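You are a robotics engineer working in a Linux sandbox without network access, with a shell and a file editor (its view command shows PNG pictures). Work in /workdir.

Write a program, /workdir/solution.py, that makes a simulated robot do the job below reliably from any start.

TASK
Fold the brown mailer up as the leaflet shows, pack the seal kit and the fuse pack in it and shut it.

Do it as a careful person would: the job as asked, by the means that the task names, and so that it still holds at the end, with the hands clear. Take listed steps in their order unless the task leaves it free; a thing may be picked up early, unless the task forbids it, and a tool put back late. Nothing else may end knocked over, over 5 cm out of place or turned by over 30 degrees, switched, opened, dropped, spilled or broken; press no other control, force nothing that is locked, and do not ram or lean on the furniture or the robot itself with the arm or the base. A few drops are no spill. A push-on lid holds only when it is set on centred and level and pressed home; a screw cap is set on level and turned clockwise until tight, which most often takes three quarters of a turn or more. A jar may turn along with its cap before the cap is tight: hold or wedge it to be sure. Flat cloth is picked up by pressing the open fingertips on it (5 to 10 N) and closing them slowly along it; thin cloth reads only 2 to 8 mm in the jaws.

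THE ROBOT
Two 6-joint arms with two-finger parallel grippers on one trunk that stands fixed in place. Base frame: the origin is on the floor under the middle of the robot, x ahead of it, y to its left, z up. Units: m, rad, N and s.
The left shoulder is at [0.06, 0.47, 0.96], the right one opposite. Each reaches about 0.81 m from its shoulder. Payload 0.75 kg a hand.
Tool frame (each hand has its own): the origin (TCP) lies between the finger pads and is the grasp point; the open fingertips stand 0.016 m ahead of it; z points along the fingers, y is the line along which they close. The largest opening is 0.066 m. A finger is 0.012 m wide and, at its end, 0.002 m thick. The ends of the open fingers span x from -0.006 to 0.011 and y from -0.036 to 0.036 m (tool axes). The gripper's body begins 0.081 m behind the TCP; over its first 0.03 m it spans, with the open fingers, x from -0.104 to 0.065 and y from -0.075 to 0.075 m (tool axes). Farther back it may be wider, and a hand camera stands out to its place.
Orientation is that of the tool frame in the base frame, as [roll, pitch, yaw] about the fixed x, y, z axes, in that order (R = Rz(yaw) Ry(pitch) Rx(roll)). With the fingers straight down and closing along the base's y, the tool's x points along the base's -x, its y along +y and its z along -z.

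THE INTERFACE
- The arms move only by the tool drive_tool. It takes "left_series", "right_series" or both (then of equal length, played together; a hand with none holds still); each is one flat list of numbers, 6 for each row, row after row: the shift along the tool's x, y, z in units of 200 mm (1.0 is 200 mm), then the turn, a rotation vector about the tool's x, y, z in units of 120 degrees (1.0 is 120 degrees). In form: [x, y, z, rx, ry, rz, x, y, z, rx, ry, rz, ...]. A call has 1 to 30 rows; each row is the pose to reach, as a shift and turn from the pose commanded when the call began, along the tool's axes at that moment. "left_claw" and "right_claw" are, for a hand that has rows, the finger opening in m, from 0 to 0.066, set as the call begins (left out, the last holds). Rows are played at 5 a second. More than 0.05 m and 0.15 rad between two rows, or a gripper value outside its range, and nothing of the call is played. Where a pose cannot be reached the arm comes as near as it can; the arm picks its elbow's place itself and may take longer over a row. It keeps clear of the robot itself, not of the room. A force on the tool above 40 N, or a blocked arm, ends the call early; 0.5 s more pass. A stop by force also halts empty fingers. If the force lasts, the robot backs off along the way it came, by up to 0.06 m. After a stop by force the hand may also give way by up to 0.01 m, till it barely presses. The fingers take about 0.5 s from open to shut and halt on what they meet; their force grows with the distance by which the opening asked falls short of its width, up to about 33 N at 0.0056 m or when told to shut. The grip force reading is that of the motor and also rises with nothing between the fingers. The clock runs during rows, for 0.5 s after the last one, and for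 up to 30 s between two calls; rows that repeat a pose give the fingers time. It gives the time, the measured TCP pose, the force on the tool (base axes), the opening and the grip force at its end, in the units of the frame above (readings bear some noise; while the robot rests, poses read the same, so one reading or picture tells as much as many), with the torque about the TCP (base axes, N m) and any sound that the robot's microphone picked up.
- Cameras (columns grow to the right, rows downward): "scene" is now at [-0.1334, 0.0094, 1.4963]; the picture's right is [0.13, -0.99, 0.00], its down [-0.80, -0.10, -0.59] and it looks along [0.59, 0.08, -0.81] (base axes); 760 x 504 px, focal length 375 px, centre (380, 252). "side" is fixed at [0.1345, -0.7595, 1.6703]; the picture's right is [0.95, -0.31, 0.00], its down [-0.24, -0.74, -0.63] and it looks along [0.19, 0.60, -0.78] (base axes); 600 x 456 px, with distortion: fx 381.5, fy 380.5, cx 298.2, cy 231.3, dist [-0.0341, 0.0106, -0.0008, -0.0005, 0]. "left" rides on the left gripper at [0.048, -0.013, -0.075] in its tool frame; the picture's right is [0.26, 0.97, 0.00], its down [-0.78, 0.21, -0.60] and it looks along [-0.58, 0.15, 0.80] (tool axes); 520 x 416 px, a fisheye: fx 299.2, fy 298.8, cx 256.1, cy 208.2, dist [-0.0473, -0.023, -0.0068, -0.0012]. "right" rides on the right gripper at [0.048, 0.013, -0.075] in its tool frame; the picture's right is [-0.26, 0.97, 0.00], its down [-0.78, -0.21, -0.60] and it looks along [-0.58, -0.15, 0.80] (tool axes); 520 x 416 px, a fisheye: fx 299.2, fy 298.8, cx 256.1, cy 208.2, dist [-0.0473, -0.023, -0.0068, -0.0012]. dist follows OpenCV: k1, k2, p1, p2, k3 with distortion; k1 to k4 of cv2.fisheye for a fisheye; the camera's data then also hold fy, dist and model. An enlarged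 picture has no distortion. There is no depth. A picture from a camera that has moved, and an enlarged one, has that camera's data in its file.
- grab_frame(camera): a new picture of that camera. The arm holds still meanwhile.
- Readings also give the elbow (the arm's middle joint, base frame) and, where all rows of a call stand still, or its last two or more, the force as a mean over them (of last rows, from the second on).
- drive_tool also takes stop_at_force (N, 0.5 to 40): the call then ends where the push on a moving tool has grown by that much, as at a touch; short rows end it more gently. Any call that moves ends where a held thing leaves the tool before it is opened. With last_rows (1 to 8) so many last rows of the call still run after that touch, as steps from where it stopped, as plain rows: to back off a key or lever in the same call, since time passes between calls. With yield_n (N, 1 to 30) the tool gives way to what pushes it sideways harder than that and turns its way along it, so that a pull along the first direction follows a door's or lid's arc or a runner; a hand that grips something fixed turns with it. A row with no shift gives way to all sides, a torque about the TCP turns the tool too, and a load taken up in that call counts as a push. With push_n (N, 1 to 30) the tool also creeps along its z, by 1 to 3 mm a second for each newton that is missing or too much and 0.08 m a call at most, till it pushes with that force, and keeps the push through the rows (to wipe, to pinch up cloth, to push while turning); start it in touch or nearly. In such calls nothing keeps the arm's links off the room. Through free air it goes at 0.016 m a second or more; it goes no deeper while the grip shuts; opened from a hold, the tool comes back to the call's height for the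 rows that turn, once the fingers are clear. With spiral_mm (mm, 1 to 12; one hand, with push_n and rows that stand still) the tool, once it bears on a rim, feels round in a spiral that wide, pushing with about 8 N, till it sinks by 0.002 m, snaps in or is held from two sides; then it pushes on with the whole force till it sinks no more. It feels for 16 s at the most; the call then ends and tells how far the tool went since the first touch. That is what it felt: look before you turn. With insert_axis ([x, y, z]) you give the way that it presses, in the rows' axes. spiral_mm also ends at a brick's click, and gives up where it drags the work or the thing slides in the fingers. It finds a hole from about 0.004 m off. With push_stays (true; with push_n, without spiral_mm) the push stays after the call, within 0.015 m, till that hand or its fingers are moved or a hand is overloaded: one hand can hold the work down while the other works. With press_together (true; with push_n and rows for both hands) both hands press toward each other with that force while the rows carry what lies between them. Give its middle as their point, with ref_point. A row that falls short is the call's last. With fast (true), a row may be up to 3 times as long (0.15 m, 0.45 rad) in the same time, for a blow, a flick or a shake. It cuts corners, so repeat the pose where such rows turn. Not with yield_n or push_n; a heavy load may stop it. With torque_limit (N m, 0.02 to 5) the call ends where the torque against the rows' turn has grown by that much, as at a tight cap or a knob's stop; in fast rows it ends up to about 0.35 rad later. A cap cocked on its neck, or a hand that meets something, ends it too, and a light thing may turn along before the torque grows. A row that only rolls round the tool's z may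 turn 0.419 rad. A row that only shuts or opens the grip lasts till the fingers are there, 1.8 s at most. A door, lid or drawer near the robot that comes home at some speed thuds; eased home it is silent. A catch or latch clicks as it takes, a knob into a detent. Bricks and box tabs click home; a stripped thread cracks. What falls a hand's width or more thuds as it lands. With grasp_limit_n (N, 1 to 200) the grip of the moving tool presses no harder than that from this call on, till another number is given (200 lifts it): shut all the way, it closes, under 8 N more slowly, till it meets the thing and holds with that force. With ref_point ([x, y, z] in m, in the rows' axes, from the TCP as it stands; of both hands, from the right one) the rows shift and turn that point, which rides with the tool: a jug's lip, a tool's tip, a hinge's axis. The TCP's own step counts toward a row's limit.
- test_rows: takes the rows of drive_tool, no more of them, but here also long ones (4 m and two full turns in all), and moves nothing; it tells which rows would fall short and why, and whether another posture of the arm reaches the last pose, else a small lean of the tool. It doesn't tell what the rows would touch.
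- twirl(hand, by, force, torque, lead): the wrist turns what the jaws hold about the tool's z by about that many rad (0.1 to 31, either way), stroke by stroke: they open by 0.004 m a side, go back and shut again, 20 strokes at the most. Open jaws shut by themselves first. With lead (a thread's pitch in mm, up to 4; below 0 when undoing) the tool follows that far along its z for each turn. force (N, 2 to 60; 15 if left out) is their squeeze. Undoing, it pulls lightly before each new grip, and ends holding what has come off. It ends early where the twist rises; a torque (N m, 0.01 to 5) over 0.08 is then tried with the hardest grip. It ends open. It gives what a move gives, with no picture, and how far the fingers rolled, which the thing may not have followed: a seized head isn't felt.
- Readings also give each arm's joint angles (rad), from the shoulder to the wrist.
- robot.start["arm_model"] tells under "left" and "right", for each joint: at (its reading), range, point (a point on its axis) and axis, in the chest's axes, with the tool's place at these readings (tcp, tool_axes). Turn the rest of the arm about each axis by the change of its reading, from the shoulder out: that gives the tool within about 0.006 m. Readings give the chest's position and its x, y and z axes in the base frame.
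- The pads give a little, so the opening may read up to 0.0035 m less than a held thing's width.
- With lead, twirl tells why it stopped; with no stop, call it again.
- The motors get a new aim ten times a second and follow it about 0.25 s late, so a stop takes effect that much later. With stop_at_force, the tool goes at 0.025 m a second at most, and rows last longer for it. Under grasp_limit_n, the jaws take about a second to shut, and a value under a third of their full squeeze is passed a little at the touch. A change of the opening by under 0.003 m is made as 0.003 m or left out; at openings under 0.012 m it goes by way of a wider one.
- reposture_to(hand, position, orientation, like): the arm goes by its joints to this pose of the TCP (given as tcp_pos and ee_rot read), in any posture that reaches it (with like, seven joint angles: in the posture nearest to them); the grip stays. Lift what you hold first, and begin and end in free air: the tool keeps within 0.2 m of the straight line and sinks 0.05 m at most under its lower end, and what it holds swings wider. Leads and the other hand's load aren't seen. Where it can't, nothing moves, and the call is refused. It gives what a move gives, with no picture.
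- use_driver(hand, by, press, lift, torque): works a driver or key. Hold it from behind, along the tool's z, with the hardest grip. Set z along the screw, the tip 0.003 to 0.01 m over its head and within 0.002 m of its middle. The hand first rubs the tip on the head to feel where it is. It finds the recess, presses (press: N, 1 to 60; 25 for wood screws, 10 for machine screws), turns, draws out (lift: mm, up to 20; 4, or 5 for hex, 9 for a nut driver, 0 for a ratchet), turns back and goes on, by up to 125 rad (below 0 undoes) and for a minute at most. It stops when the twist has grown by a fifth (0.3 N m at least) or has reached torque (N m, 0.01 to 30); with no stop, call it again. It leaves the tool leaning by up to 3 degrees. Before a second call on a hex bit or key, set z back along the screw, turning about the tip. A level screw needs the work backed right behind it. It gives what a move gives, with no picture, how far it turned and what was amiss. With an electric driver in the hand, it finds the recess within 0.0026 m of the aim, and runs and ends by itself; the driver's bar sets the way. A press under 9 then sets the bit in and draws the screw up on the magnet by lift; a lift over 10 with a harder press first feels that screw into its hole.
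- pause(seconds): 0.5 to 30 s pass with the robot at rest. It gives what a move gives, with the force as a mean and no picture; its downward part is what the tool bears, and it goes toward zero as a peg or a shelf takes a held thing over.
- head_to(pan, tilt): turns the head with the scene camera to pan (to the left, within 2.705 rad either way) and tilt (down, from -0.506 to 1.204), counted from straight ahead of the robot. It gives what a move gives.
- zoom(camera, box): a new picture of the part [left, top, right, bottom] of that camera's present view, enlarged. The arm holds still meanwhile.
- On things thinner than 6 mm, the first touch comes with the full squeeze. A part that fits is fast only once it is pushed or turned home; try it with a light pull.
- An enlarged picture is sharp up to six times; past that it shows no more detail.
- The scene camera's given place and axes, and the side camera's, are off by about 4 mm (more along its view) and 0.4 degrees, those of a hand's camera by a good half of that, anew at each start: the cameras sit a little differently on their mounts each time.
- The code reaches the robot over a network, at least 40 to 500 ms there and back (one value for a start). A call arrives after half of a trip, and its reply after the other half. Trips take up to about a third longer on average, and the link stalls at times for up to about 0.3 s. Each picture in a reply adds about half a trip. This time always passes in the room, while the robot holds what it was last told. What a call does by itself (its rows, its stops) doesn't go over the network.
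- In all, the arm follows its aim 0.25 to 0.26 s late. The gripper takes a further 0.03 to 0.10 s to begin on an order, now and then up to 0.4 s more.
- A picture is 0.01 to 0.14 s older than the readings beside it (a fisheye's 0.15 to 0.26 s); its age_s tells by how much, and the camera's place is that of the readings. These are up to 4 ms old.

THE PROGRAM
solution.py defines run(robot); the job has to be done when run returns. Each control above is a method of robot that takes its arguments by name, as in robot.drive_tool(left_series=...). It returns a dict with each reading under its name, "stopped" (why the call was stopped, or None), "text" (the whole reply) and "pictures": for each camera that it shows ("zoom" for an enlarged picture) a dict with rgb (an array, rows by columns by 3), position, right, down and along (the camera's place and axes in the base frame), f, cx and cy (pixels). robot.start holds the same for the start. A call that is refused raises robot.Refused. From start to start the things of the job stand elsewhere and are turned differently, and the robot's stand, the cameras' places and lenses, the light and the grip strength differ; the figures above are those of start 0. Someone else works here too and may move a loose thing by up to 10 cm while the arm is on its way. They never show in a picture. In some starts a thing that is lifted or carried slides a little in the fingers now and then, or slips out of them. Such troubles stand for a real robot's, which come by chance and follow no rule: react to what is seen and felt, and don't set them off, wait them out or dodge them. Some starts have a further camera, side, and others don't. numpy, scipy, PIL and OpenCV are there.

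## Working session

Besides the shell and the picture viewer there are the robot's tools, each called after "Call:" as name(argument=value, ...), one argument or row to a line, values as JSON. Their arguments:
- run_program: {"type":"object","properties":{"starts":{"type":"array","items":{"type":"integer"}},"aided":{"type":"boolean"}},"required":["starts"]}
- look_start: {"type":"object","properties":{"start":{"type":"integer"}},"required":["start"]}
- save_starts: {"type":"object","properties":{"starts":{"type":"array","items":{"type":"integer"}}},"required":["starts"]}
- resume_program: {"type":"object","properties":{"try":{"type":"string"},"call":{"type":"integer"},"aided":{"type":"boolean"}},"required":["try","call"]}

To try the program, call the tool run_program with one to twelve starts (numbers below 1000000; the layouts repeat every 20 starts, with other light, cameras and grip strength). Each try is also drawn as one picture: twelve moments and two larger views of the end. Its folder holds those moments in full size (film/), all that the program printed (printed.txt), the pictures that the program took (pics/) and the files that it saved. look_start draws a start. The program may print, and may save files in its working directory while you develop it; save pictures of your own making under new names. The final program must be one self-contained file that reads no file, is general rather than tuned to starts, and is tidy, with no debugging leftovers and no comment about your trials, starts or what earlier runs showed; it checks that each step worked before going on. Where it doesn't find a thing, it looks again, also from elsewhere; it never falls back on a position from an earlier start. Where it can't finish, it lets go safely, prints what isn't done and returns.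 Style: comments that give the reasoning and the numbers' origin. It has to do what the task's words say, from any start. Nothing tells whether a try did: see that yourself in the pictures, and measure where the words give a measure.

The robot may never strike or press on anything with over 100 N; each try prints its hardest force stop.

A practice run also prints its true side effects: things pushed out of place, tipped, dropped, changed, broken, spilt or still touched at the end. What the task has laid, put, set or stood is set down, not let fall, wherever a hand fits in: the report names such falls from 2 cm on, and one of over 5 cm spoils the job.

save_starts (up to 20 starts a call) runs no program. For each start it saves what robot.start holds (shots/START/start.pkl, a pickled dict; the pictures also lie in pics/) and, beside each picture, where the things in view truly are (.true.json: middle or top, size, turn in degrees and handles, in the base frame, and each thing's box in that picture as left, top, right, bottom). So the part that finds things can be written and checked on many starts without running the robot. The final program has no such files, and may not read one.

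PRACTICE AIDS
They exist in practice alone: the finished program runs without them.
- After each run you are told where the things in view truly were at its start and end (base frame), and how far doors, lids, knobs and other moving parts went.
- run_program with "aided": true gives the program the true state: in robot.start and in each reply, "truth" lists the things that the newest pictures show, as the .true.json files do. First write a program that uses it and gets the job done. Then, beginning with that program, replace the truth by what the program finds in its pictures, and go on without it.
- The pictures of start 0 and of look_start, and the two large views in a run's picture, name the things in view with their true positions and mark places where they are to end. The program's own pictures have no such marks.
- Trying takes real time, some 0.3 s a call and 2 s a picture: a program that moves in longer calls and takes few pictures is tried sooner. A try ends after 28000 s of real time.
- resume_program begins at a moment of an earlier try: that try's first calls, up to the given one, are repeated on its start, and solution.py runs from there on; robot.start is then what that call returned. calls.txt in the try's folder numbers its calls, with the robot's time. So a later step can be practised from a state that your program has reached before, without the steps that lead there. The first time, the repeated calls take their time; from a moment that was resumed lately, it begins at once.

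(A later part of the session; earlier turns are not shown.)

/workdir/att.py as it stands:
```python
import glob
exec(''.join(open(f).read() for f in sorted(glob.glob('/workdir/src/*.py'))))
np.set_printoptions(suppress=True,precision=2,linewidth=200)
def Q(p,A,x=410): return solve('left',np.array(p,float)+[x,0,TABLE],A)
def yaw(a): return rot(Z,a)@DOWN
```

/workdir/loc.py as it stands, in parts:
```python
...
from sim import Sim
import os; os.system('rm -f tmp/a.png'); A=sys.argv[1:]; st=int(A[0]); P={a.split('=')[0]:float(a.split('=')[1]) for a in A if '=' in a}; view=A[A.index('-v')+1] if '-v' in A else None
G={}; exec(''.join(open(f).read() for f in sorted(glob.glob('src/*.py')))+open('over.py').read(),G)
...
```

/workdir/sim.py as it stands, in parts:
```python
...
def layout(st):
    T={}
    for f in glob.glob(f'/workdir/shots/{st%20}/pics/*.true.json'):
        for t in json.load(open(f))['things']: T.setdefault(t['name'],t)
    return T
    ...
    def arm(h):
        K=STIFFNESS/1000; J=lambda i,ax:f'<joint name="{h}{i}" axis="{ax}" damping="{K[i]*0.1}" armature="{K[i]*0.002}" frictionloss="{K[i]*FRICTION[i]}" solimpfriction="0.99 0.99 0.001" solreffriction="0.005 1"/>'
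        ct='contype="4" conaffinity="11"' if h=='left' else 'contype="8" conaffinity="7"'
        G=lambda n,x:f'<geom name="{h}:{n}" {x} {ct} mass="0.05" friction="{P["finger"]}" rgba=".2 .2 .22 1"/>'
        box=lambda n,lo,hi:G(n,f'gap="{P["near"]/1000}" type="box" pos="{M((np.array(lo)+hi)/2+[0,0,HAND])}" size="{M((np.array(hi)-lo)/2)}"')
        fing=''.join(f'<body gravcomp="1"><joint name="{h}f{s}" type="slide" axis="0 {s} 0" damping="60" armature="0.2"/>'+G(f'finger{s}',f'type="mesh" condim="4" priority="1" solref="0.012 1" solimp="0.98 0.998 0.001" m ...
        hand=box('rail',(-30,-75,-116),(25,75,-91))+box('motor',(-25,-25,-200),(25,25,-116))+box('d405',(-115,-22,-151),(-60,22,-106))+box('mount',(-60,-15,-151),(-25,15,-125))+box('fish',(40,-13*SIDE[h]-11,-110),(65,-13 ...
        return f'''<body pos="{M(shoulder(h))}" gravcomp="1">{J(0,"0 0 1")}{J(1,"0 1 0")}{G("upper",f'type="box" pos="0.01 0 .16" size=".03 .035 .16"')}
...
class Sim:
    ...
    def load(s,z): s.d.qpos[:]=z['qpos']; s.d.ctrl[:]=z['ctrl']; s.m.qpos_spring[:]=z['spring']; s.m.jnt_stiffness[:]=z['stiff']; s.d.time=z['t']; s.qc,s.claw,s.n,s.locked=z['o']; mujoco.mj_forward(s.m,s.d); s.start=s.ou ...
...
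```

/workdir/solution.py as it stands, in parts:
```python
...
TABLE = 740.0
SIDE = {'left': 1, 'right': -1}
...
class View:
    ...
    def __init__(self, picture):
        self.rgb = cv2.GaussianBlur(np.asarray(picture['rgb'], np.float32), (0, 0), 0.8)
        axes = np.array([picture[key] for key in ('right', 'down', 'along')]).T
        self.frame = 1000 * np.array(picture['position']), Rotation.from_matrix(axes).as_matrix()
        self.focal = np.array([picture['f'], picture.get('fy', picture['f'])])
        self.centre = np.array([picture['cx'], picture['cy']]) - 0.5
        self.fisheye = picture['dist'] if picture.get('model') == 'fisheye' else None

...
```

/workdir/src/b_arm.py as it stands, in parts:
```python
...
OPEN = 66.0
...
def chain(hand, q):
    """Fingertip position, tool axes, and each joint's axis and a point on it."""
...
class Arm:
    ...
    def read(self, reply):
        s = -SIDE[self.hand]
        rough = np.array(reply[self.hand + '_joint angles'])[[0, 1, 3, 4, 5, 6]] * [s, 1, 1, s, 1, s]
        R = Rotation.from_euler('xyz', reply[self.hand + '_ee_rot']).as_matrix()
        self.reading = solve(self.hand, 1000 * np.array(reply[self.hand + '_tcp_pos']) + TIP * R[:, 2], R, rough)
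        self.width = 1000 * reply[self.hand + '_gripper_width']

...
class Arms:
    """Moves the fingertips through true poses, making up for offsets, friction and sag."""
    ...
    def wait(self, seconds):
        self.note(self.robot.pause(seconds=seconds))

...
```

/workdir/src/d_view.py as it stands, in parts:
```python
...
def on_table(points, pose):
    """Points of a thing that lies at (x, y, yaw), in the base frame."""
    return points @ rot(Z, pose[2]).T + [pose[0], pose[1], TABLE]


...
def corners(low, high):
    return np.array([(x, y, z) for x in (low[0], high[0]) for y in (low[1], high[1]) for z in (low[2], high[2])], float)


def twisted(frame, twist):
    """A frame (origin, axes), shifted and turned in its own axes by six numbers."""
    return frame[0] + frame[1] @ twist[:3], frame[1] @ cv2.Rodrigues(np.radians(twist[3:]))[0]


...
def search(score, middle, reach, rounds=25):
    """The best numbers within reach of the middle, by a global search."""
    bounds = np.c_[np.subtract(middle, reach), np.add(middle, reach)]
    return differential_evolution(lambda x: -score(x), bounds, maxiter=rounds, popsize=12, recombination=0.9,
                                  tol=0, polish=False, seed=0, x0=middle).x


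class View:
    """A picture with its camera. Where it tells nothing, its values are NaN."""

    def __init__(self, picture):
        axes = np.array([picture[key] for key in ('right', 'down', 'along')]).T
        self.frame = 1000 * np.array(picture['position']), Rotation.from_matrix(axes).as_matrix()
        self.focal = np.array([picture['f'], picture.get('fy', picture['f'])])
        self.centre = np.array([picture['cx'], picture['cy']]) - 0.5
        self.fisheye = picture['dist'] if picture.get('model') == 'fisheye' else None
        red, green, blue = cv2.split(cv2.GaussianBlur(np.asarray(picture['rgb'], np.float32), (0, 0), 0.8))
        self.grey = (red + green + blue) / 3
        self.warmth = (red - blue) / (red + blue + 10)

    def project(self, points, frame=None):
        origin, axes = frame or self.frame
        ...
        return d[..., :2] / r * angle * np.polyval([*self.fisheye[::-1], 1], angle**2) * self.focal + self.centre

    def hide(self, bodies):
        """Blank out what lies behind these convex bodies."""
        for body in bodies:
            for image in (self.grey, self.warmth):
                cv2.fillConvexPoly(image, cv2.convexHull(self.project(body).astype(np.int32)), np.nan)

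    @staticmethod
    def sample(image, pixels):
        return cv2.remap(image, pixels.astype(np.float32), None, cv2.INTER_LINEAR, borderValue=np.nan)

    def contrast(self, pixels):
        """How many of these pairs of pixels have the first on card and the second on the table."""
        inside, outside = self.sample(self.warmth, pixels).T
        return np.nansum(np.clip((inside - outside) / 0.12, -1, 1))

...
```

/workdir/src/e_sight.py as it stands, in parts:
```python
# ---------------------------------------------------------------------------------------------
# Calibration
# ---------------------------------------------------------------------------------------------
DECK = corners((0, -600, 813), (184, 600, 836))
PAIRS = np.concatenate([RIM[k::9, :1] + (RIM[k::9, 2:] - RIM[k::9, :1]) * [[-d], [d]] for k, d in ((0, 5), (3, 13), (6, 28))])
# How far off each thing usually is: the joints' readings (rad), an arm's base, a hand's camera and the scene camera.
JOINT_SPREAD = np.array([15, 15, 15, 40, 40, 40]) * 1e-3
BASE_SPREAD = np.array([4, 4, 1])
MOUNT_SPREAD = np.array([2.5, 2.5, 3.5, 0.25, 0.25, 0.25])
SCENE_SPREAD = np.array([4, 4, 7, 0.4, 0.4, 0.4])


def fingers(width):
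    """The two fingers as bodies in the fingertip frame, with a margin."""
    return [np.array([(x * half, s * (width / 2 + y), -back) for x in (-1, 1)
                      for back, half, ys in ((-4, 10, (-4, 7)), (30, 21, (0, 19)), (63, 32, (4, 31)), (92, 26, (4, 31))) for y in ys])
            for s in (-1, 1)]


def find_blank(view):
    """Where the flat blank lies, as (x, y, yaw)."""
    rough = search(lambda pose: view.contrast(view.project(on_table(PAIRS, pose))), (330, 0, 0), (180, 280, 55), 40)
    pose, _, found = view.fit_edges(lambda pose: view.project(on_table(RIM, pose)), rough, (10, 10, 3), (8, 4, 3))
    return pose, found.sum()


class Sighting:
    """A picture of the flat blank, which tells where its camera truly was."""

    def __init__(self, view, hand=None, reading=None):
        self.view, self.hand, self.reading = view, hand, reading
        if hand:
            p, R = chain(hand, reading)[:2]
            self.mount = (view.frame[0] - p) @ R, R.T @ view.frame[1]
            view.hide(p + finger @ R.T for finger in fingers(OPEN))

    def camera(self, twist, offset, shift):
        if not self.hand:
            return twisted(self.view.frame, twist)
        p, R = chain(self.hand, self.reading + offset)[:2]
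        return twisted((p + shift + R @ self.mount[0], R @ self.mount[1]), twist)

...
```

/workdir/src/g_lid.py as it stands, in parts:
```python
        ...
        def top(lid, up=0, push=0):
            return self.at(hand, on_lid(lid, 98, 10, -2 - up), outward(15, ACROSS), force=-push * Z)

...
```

```bash
cd /workdir && cp -r src bak/src_055 && python - <<'E'
s=open('src/d_view.py').read()
s=s.replace('''    """A picture with its camera. Where it tells nothing, its values are NaN."""

    def __init__(self, picture):''','''    """A picture with its camera. Behind the given convex bodies and outside, its values are NaN."""

    def __init__(self, picture, bodies=(), twist=np.zeros(6)):''')
s=s.replace("self.frame = 1000 * np.array(picture['position']), Rotation.from_matrix(axes).as_matrix()","self.frame = twisted((1000 * np.array(picture['position']), Rotation.from_matrix(axes).as_matrix()), twist)")
s=s.replace('''        red, green, blue = cv2.split(cv2.GaussianBlur(np.asarray(picture['rgb'], np.float32), (0, 0), 0.8))
''','''        rgb = cv2.GaussianBlur(np.asarray(picture['rgb'], np.float32), (0, 0), 0.8)
        for body in bodies:
            cv2.fillConvexPoly(rgb, self.hull(body), [np.nan] * 3)
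        red, green, blue = cv2.split(rgb)
''').replace('''        self.warmth = (red - blue) / (red + blue + 10)
''','''        self.warmth = (red - blue) / (red + blue + 10)
        self.yellowness = (green - blue) / (red + green + blue + 10)
''')
a=s.index("    def hide("); b=s.index("    @staticmethod")
s=s[:a]+'''    def hull(self, body):
        return cv2.convexHull(self.project(body).round().astype(np.int32))

    def at_height(self, pixels, z):
        """Where the rays through pixels of a plain picture meet a level plane."""
        origin, axes = self.frame
        rays = (pixels - self.centre) / self.focal @ axes[:, :2].T + axes[:, 2]
        return origin + rays * (z - origin[2]) / rays[..., 2:]

'''+s[b:]
open('src/d_view.py','w').write(s)

s=open('src/e_sight.py').read()
s=s.replace("            view.hide(p + finger @ R.T for finger in fingers(OPEN))\n","")
a=s.index("def fingers("); b=s.index("def find_blank")
s=s[:a]+'''def arm_bodies(arm):
    """Convex bodies that cover an arm with a margin, beginning with the two fingers."""
    p, R, _, joints = chain(arm.hand, arm.reading + arm.offset)
    sections = ((4, 10, (-4, 7)), (-30, 21, (0, 19)), (-63, 32, (4, 31)), (-92, 26, (4, 31)))
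    hand = [np.array([(x, s * (arm.width / 2 + y), z) for z, half, ys in sections for x in (-half, half) for y in ys])
            for s in (-1, 1)]
    hand += [corners(*box) for box in (((-35, -80, -122), (35, 80, -86)), ((-35, -35, -216), (35, 35, -116)),
                                       ((-122, -27, -160), (0, 27, -100)), ((0, -30, -118), (72, 30, -80)))]
    links = [np.vstack([joints[i] + corners([-42] * 3, [42] * 3) for i in ends]) for ends in ((1, 2), (2, 3))]
    return [arm.shift + body for body in [p + part @ R.T for part in hand] + links]


'''+s[b:]
s+='''# ---------------------------------------------------------------------------------------------
# Seeing the things
# ---------------------------------------------------------------------------------------------
# The cartons' sizes, in the order of packing: the smaller one lies on the larger one.
CARTONS = {'seal kit': (125, 52, 19), 'fuse pack': (110, 48, 18)}


def carton_body(size, pose, level=0):
    return on_table(corners((-size[0] / 2, -size[1] / 2, level), (size[0] / 2, size[1] / 2, level + size[2])), pose)


def coloured(view, name):
    """The seal kit is blue and white, the fuse pack yellow and white."""
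    return view.warmth < -0.22 if name == 'seal kit' else view.yellowness > 0.21


class Sight:
    """Looks through the scene camera, with the head held still."""

    def __init__(self, robot, arms):
        self.robot, self.arms, self.twist = robot, arms, np.zeros(6)
        robot.head_to(pan=0.0, tilt=0.95)
        self.whole = View(robot.grab_frame(camera='scene')['pictures']['scene'])

    def zoom(self, points, hidden=()):
        pixels = np.clip(self.whole.project(points), 0, self.whole.grey.shape[::-1])
        reply = self.robot.zoom(camera='scene', box=[int(v) for v in (*pixels.min(axis=0), *pixels.max(axis=0))])
        bodies = [body for hand in SIDE for body in arm_bodies(self.arms[hand])]
        return View(reply['pictures']['zoom'], [DECK, *bodies, *hidden], self.twist)

    def from_hand(self, hand):
        self.arms.wait(0.5)
        view = View(self.robot.grab_frame(camera=hand)['pictures'][hand], arm_bodies(self.arms[hand])[:2])
        return Sighting(view, hand, self.arms[hand].reading)

    def carton(self, name, level=0, hidden=()):
        """A carton's (x, y, yaw), if it lies flat on a level so far above the table."""
        size = CARTONS[name]
        view = self.zoom(corners((220, -560, TABLE), (760, 560, TABLE)))
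        _, _, stats, middles = cv2.connectedComponentsWithStats(coloured(view, name).astype(np.uint8))
        blobs = [(area, *p[:2]) for area, p in zip(stats[1:, -1], view.at_height(middles[1:], TABLE + level + size[2]))
                 if area > 30 and 150 < p[0] < 800 and abs(p[1]) < 600]
        if not blobs:
            return None
        rough = (*max(blobs)[1:], 0)
        view = self.zoom(carton_body((260, 260, 0), rough, level), hidden)
        white = (view.grey > 1.45 * np.nanpercentile(view.grey, 35)) & (view.warmth < 0.17)
        mask = cv2.morphologyEx((coloured(view, name) | white).astype(np.uint8), cv2.MORPH_CLOSE, np.ones((9, 9)))
        votes = np.where(np.isnan(view.grey), 0, 2.0 * mask - 1).astype(np.float32)

        def score(pose):
            inside = cv2.fillConvexPoly(0 * mask, view.hull(carton_body(size, pose, level)), 1)
            return cv2.mean(votes, inside)[0] * cv2.countNonZero(inside)

        pose = search(score, rough, (50, 50, 100), 40)
        self.quality = score(pose) / cv2.contourArea(view.hull(carton_body(size, pose, level)))
        self.debug = view, mask
        return pose


'''
open('src/e_sight.py','w').write(s)
E
cat > tmp/it.py <<'E'
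import sys,pickle,time; sys.path.insert(0,'/workdir')
from att import *
from sim import layout
np.set_printoptions(precision=1)
class R:
    def __init__(s,st): s.start=pickle.load(open(f'/workdir/shots/{st}/start.pkl','rb')); s.p=s.start['pictures']['scene']
    def head_to(s,**k): pass
    def grab_frame(s,camera): return s.start
    def zoom(s,camera,box):
        l,t,r,b=box; k=min(760/(r-l),504/(b-t)); x0=(l+r)/2-380/k; y0=(t+b)/2-252/k
        im=cv2.warpAffine(s.p['rgb'],np.array([[k,0,(.5-x0)*k-.5],[0,k,(.5-y0)*k-.5]]),(760,504),flags=cv2.INTER_CUBIC)
        return {'pictures':{'zoom':dict(s.p,rgb=im,f=s.p['f']*k,cx=(380-x0)*k,cy=(252-y0)*k)}}
for st in range(20):
    r=R(st); T=layout(st); s=Sight(r,Arms(r)); o=[]
    v=s.zoom(corners((220,-380,740),(680,420,740))); p,n=find_blank(v); m=T['brown mailer']; o+=[p-[m['centre'][0]*1000,m['centre'][1]*1000,m['yaw']+90],n]
    ins=v.project(on_table(PAIRS,p)); o+=['w %.2f %.2f y %.2f g %d %d'%(*np.nanmedian(v.sample(v.warmth,ins),0),np.nanmedian(v.sample(v.yellowness,ins)[:,0]),*np.nanmedian(v.sample(v.grey,ins),0))]
    for n in CARTONS:
        p=s.carton(n); m=T[n]
        if p is None: o.append(None); continue
        v=s.debug[0]; e=p-[m['centre'][0]*1000,m['centre'][1]*1000,m['yaw']]; e[2]=(e[2]+90)%180-90; o+=[e.round().astype(int),'%.2f %.2f'%(s.quality,np.median((v.warmth if n=='seal kit' else v.yellowness)[coloured(v,n)]))]
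    print(st,*o)
E
python tmp/it.py
```

```text
0 [13.1  2.1  0.6] 198 w 0.24 0.15 y 0.09 g 166 100 [15  5  0] 0.97 -0.34 [19  0 -1] 0.78 0.25
1 [-4.5 -3.8  0.5] 326 w 0.23 0.12 y 0.09 g 162 97 [-6 -4  1] 0.80 -0.26 [ 0 -4  0] 0.82 0.26
2 [-1.  -7.7  0.7] 266 w 0.23 0.16 y 0.09 g 208 131 [-1 -6  2] 0.73 -0.32 [  3 -11   1] 0.64 0.28
3 [-3.3 -0.4 -0.7] 307 w 0.23 0.15 y 0.09 g 199 124 [ 0  0 -1] 0.92 -0.29 [-3 -2  1] 0.59 0.26
4 [ -9.3 117.6 -47.8] 25 w 0.13 0.01 y 0.06 g 148 108 [-2 -5  0] 1.00 -0.42 [-115  -16  -77] 0.93 0.26
5 [ 4.3 -3.4  0.5] 231 w 0.19 0.10 y 0.08 g 166 104 [ 4 -2 -1] 0.99 -0.36 [ 5 -7  0] 0.68 0.25
6 [-1.2 -0.2  0.3] 329 w 0.22 0.13 y 0.08 g 200 123 [-1  2  1] 0.93 -0.38 [2 0 1] 0.25 0.25
7 [3.  2.5 0.2] 167 w 0.27 0.15 y 0.10 g 145 86 [ 4  5 -1] 0.92 -0.35 [ 4 -2 -2] 0.96 0.24
8 [-5.4 -7.5 -0. ] 243 w 0.26 0.15 y 0.10 g 113 67 [-6 -7  1] 0.93 -0.35 [-2 -8  0] 0.93 0.28
9 [-5.5  4.6  0.3] 330 w 0.18 0.06 y 0.07 g 117 70 [-5  5  0] 0.99 -0.40 [-4  3  0] 0.80 0.24
10 [1.9 2.4 0.1] 200 w 0.24 0.13 y 0.10 g 119 67 [4 4 0] 0.95 -0.38 [ 3  1 -1] 0.97 0.28
11 [-2.3  0.6 -0.3] 264 w 0.17 0.08 y 0.07 g 202 129 [-1  1  0] 0.97 -0.35 [-3 -2  2] 0.05 0.23
12 [2.3 3.5 0.2] 182 w 0.21 0.10 y 0.08 g 175 107 [2 8 0] 0.97 -0.32 [ 5  2 -2] 0.36 0.24
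13 [ 2.8 -5.3  0.3] 343 w 0.19 0.10 y 0.08 g 180 111 [ 4 -8 -1] 0.96 -0.35 [ 7  2 14] -0.01 0.24
14 [0.8 7.4 0.3] 237 w 0.20 0.10 y 0.08 g 153 91 [ 2 10  0] 0.99 -0.39 [5 6 1] 0.93 0.24
15 [ 4.  -5.2  0.5] 192 w 0.23 0.14 y 0.09 g 179 112 [ 4 -2  1] 0.90 -0.36 [-1 -3  0] 0.10 0.25
16 [ 4.3 -6.  -0.3] 184 w 0.21 0.10 y 0.08 g 161 97 [ 4 -5  0] 0.99 -0.37 None
17 [2.6 1.2 0.4] 174 w 0.21 0.10 y 0.08 g 185 114 [4 2 1] 0.93 -0.34 [ 3 -3  0] 0.31 0.26
18 [ 5.6 -4.9  0.5] 260 w 0.21 0.12 y 0.08 g 193 119 [ 6 -3  0] 0.95 -0.36 [-2 -7 -4] 0.04 0.26
19 [1.7 3.2 0. ] 355 w 0.20 0.11 y 0.08 g 171 106 [5 3 0] 0.61 -0.34 [3 2 1] -0.03 0.27
```

```bash
cd /workdir && cat > tmp/col.py <<'E'
import sys,pickle; sys.path.insert(0,'/workdir')
from att import *
from sim import layout
ims=[]
for st in range(20):
    p=pickle.load(open(f'/workdir/shots/{st}/start.pkl','rb'))['pictures']['scene']; v=View(p); T=layout(st); o=[]
    def patch(n,L,W,z,res=1.5,dy=0):
        m=T[n]; g=np.stack(np.meshgrid(np.arange(-L,L,res),np.arange(W,-W,-res),[z]),-1)[:,:,0]
        return cv2.remap(p['rgb'],v.project(on_table(g,(m['centre'][0]*1000,m['centre'][1]*1000,m['yaw']+dy))).astype(np.float32),None,cv2.INTER_CUBIC)
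    a=patch('seal kit',90,45,19); b=patch('fuse pack',90,45,18); c=patch('brown mailer',90,15,3); ims.append(np.vstack([a,b,c]))
    A=a.reshape(-1,3).astype(float);B=b.reshape(-1,3).astype(float); top=lambda A,k,q:np.median(A[k>np.percentile(k,q)],0).astype(int)
    print(st,'tab',np.median(b[:,:8].reshape(-1,3),0).astype(int),'card',np.median(c.reshape(-1,3),0).astype(int),'blue',top(A,A[:,2]-A[:,0],82),'yel',top(B,B[:,1]-B[:,2],85),'wh',top(B,B.min(1),93))
cv2.imwrite('tmp/a.png',np.vstack([np.hstack(ims[:10]),np.hstack(ims[10:])])[:,:,::-1])
E
python tmp/col.py
```

```text
0 tab [113 103  91] card [206 172 125] blue [ 82 117 172] yel [252 229  91] wh [254 249 229]
1 tab [184 153 110] card [191 159 115] blue [126 155 206] yel [248 219  86] wh [254 253 227]
2 tab [159 139 116] card [249 206 148] blue [107 148 209] yel [212 166  62] wh [255 255 250]
3 tab [147 131 108] card [247 215 155] blue [120 164 221] yel [246 235 166] wh [253 248 237]
4 tab [110 111 110] card [195 177 144] blue [ 72 115 183] yel [237 244 137] wh [243 251 251]
5 tab [103  99  91] card [198 174 133] blue [ 87 127 192] yel [248 229  97] wh [249 249 233]
6 tab [152 134 121] card [252 207 157] blue [ 86 127 195] yel [235 223 121] wh [255 255 248]
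7 tab [107  94  80] card [139 110  75] blue [ 71 104 149] yel [251 219  88] wh [255 254 224]
8 tab [78 70 60] card [115  92  64] blue [ 52  75 112] yel [213 173  53] wh [229 215 185]
9 tab [26 24 23] card [131 113  88] blue [ 52  81 131] yel [195 179  76] wh [208 206 191]
10 tab [76 71 61] card [131 109  77] blue [ 54  85 129] yel [210 176  51] wh [234 226 198]
11 tab [143 137 125] card [216 190 146] blue [103 152 218] yel [225 217 126] wh [247 251 235]
12 tab [103  94  85] card [197 167 126] blue [104 141 206] yel [248 235 106] wh [255 254 236]
13 tab [122 112 100] card [214 187 141] blue [ 92 132 197] yel [217 210 114] wh [234 243 235]
14 tab [99 94 86] card [170 149 111] blue [ 72 111 172] yel [238 222  87] wh [244 248 237]
15 tab [132 122 105] card [170 141  98] blue [ 86 127 184] yel [254 250 128] wh [255 255 249]
16 tab [82 81 77] card [153 127  92] blue [ 78 116 179] yel [243 222  91] wh [247 243 213]
17 tab [137 125 110] card [199 167 123] blue [ 96 136 194] yel [212 184  77] wh [255 255 240]
18 tab [128 120 110] card [240 208 155] blue [101 147 211] yel [255 253 130] wh [255 255 249]
19 tab [126 115 104] card [195 162 122] blue [ 87 120 179] yel [192 174  89] wh [228 226 213]
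```

View /workdir/tmp/a.png

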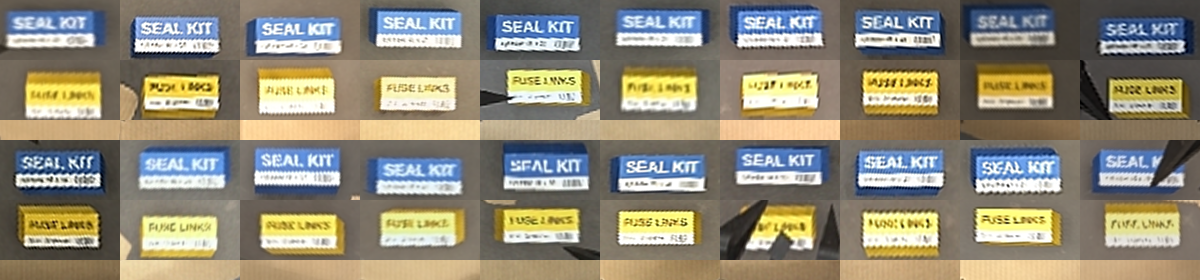

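```bash
cd /workdir && grep -h "pinched\|past\|under\|held" runs/0{33,34,37,46,49,52,53}_start6/printed.txt | cut -c1-150 | head -24; sed -n 1,40p runs/034_start6/printed.txt | cut -c1-110
```

```text
16 128s under 403 1 0.0 | lfe=34  w 15 0 e 2 4
18 135s past 403 1 0.0 | front=122 lfe=-13  w 3 0 e 3 4
23 208s under 402 0 0.3 | lo=4 lt=3 li=23  w 40 0 e 2 3
37 230s pinched 402 0 0.3 | lfe=89 lbe=89 lo=90 lt=18 li=109  w 38 0 e 32 3
STOP 42 stopped in row 5 (left hand): the held thing left the tool; the commanded pose is now the 
FAILED stopped in row 5 (left hand): the held thing left the tool; the commanded pose is now the measured one
12 239s held 402 -2 0.3 | lfe=101 lbe=101 lo=93 lt=42 li=55  w 50 0 e 3 1
29 264s pinched 402 -3 -0.6 | li=120  w 8 2 e 2 3
3 458s pinched 411 1 -0.3 | lid=-20 tilt 1 w 3 2 e 1 3
8 478s pinched 393 10 7.6 | lfe=90 tilt 3 w 2 2 e 2 5
13 488s held 389 3 10.8 | back=91  w 2 0 e 1 3
0 155s begin 403 1 0.0 | front=82 back=82 lid=-22 rfe=-7 rbe=-13  w 20 0 e 0 0
10 180s ear 402 0 0.0 | back=71 lbe=121  w 0 0 e 3 3
11 182s left 402 0 0.0 | lbe=64  w 0 0 e 1 3
14 189s ear 402 0 0.3 | front=70 lfe=138  w 0 0 e 3 3
15 191s left 402 0 0.3 | lfe=73  w 0 0 e 2 3
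20 202s   z0 0.9 dz 52.1 short 0.7 402 0 0.3 | lt=13 li=44  w 66 0 e 7 3
21 204s pried 402 0 0.3 | lt=-1 li=18  w 66 0 e 0 3
23 208s under 402 0 0.3 | lo=4 lt=3 li=23  w 40 0 e 2 3
24 213s up 402 0 0.3 | back=68 lfe=88 lbe=88 lo=86 li=20  w 40 0 e 4 3
25 216s free 402 0 0.3 | lfe=73 lo=43  w 40 0 e 2 3
28 221s upright 402 0 0.3 | lfe=88 lo=87 li=22  w 66 0 e 1 3
29 223s over 402 0 0.3 | lfe=110 lbe=110 lo=97 lt=36 li=48  w 66 0 e 3 3
31 224s down 402 0 0.3 | lfe=103 lbe=103 lo=95 lt=31 li=84  w 52 0 e 8 3
32 226s narrow 402 0 0.3 | lfe=96 lbe=96 lo=92 lt=19 li=105  w 40 0 e 22 3
34 227s narrow 402 0 0.3 | lfe=92 lbe=92 li=107  w 39 0 e 30 3
37 230s pinched 402 0 0.3 | lfe=89 lbe=89 lo=90 lt=18 li=109  w 38 0 e 32 3
40 234s open 403 0 0.3 |   w 37 0 e 32 3
STOP 42 stopped in row 5 (left hand): the held thing left the tool; the commanded pose is now the 
FAILED stopped in row 5 (left hand): the held thing left the tool; the commanded pose is now the measured one
```

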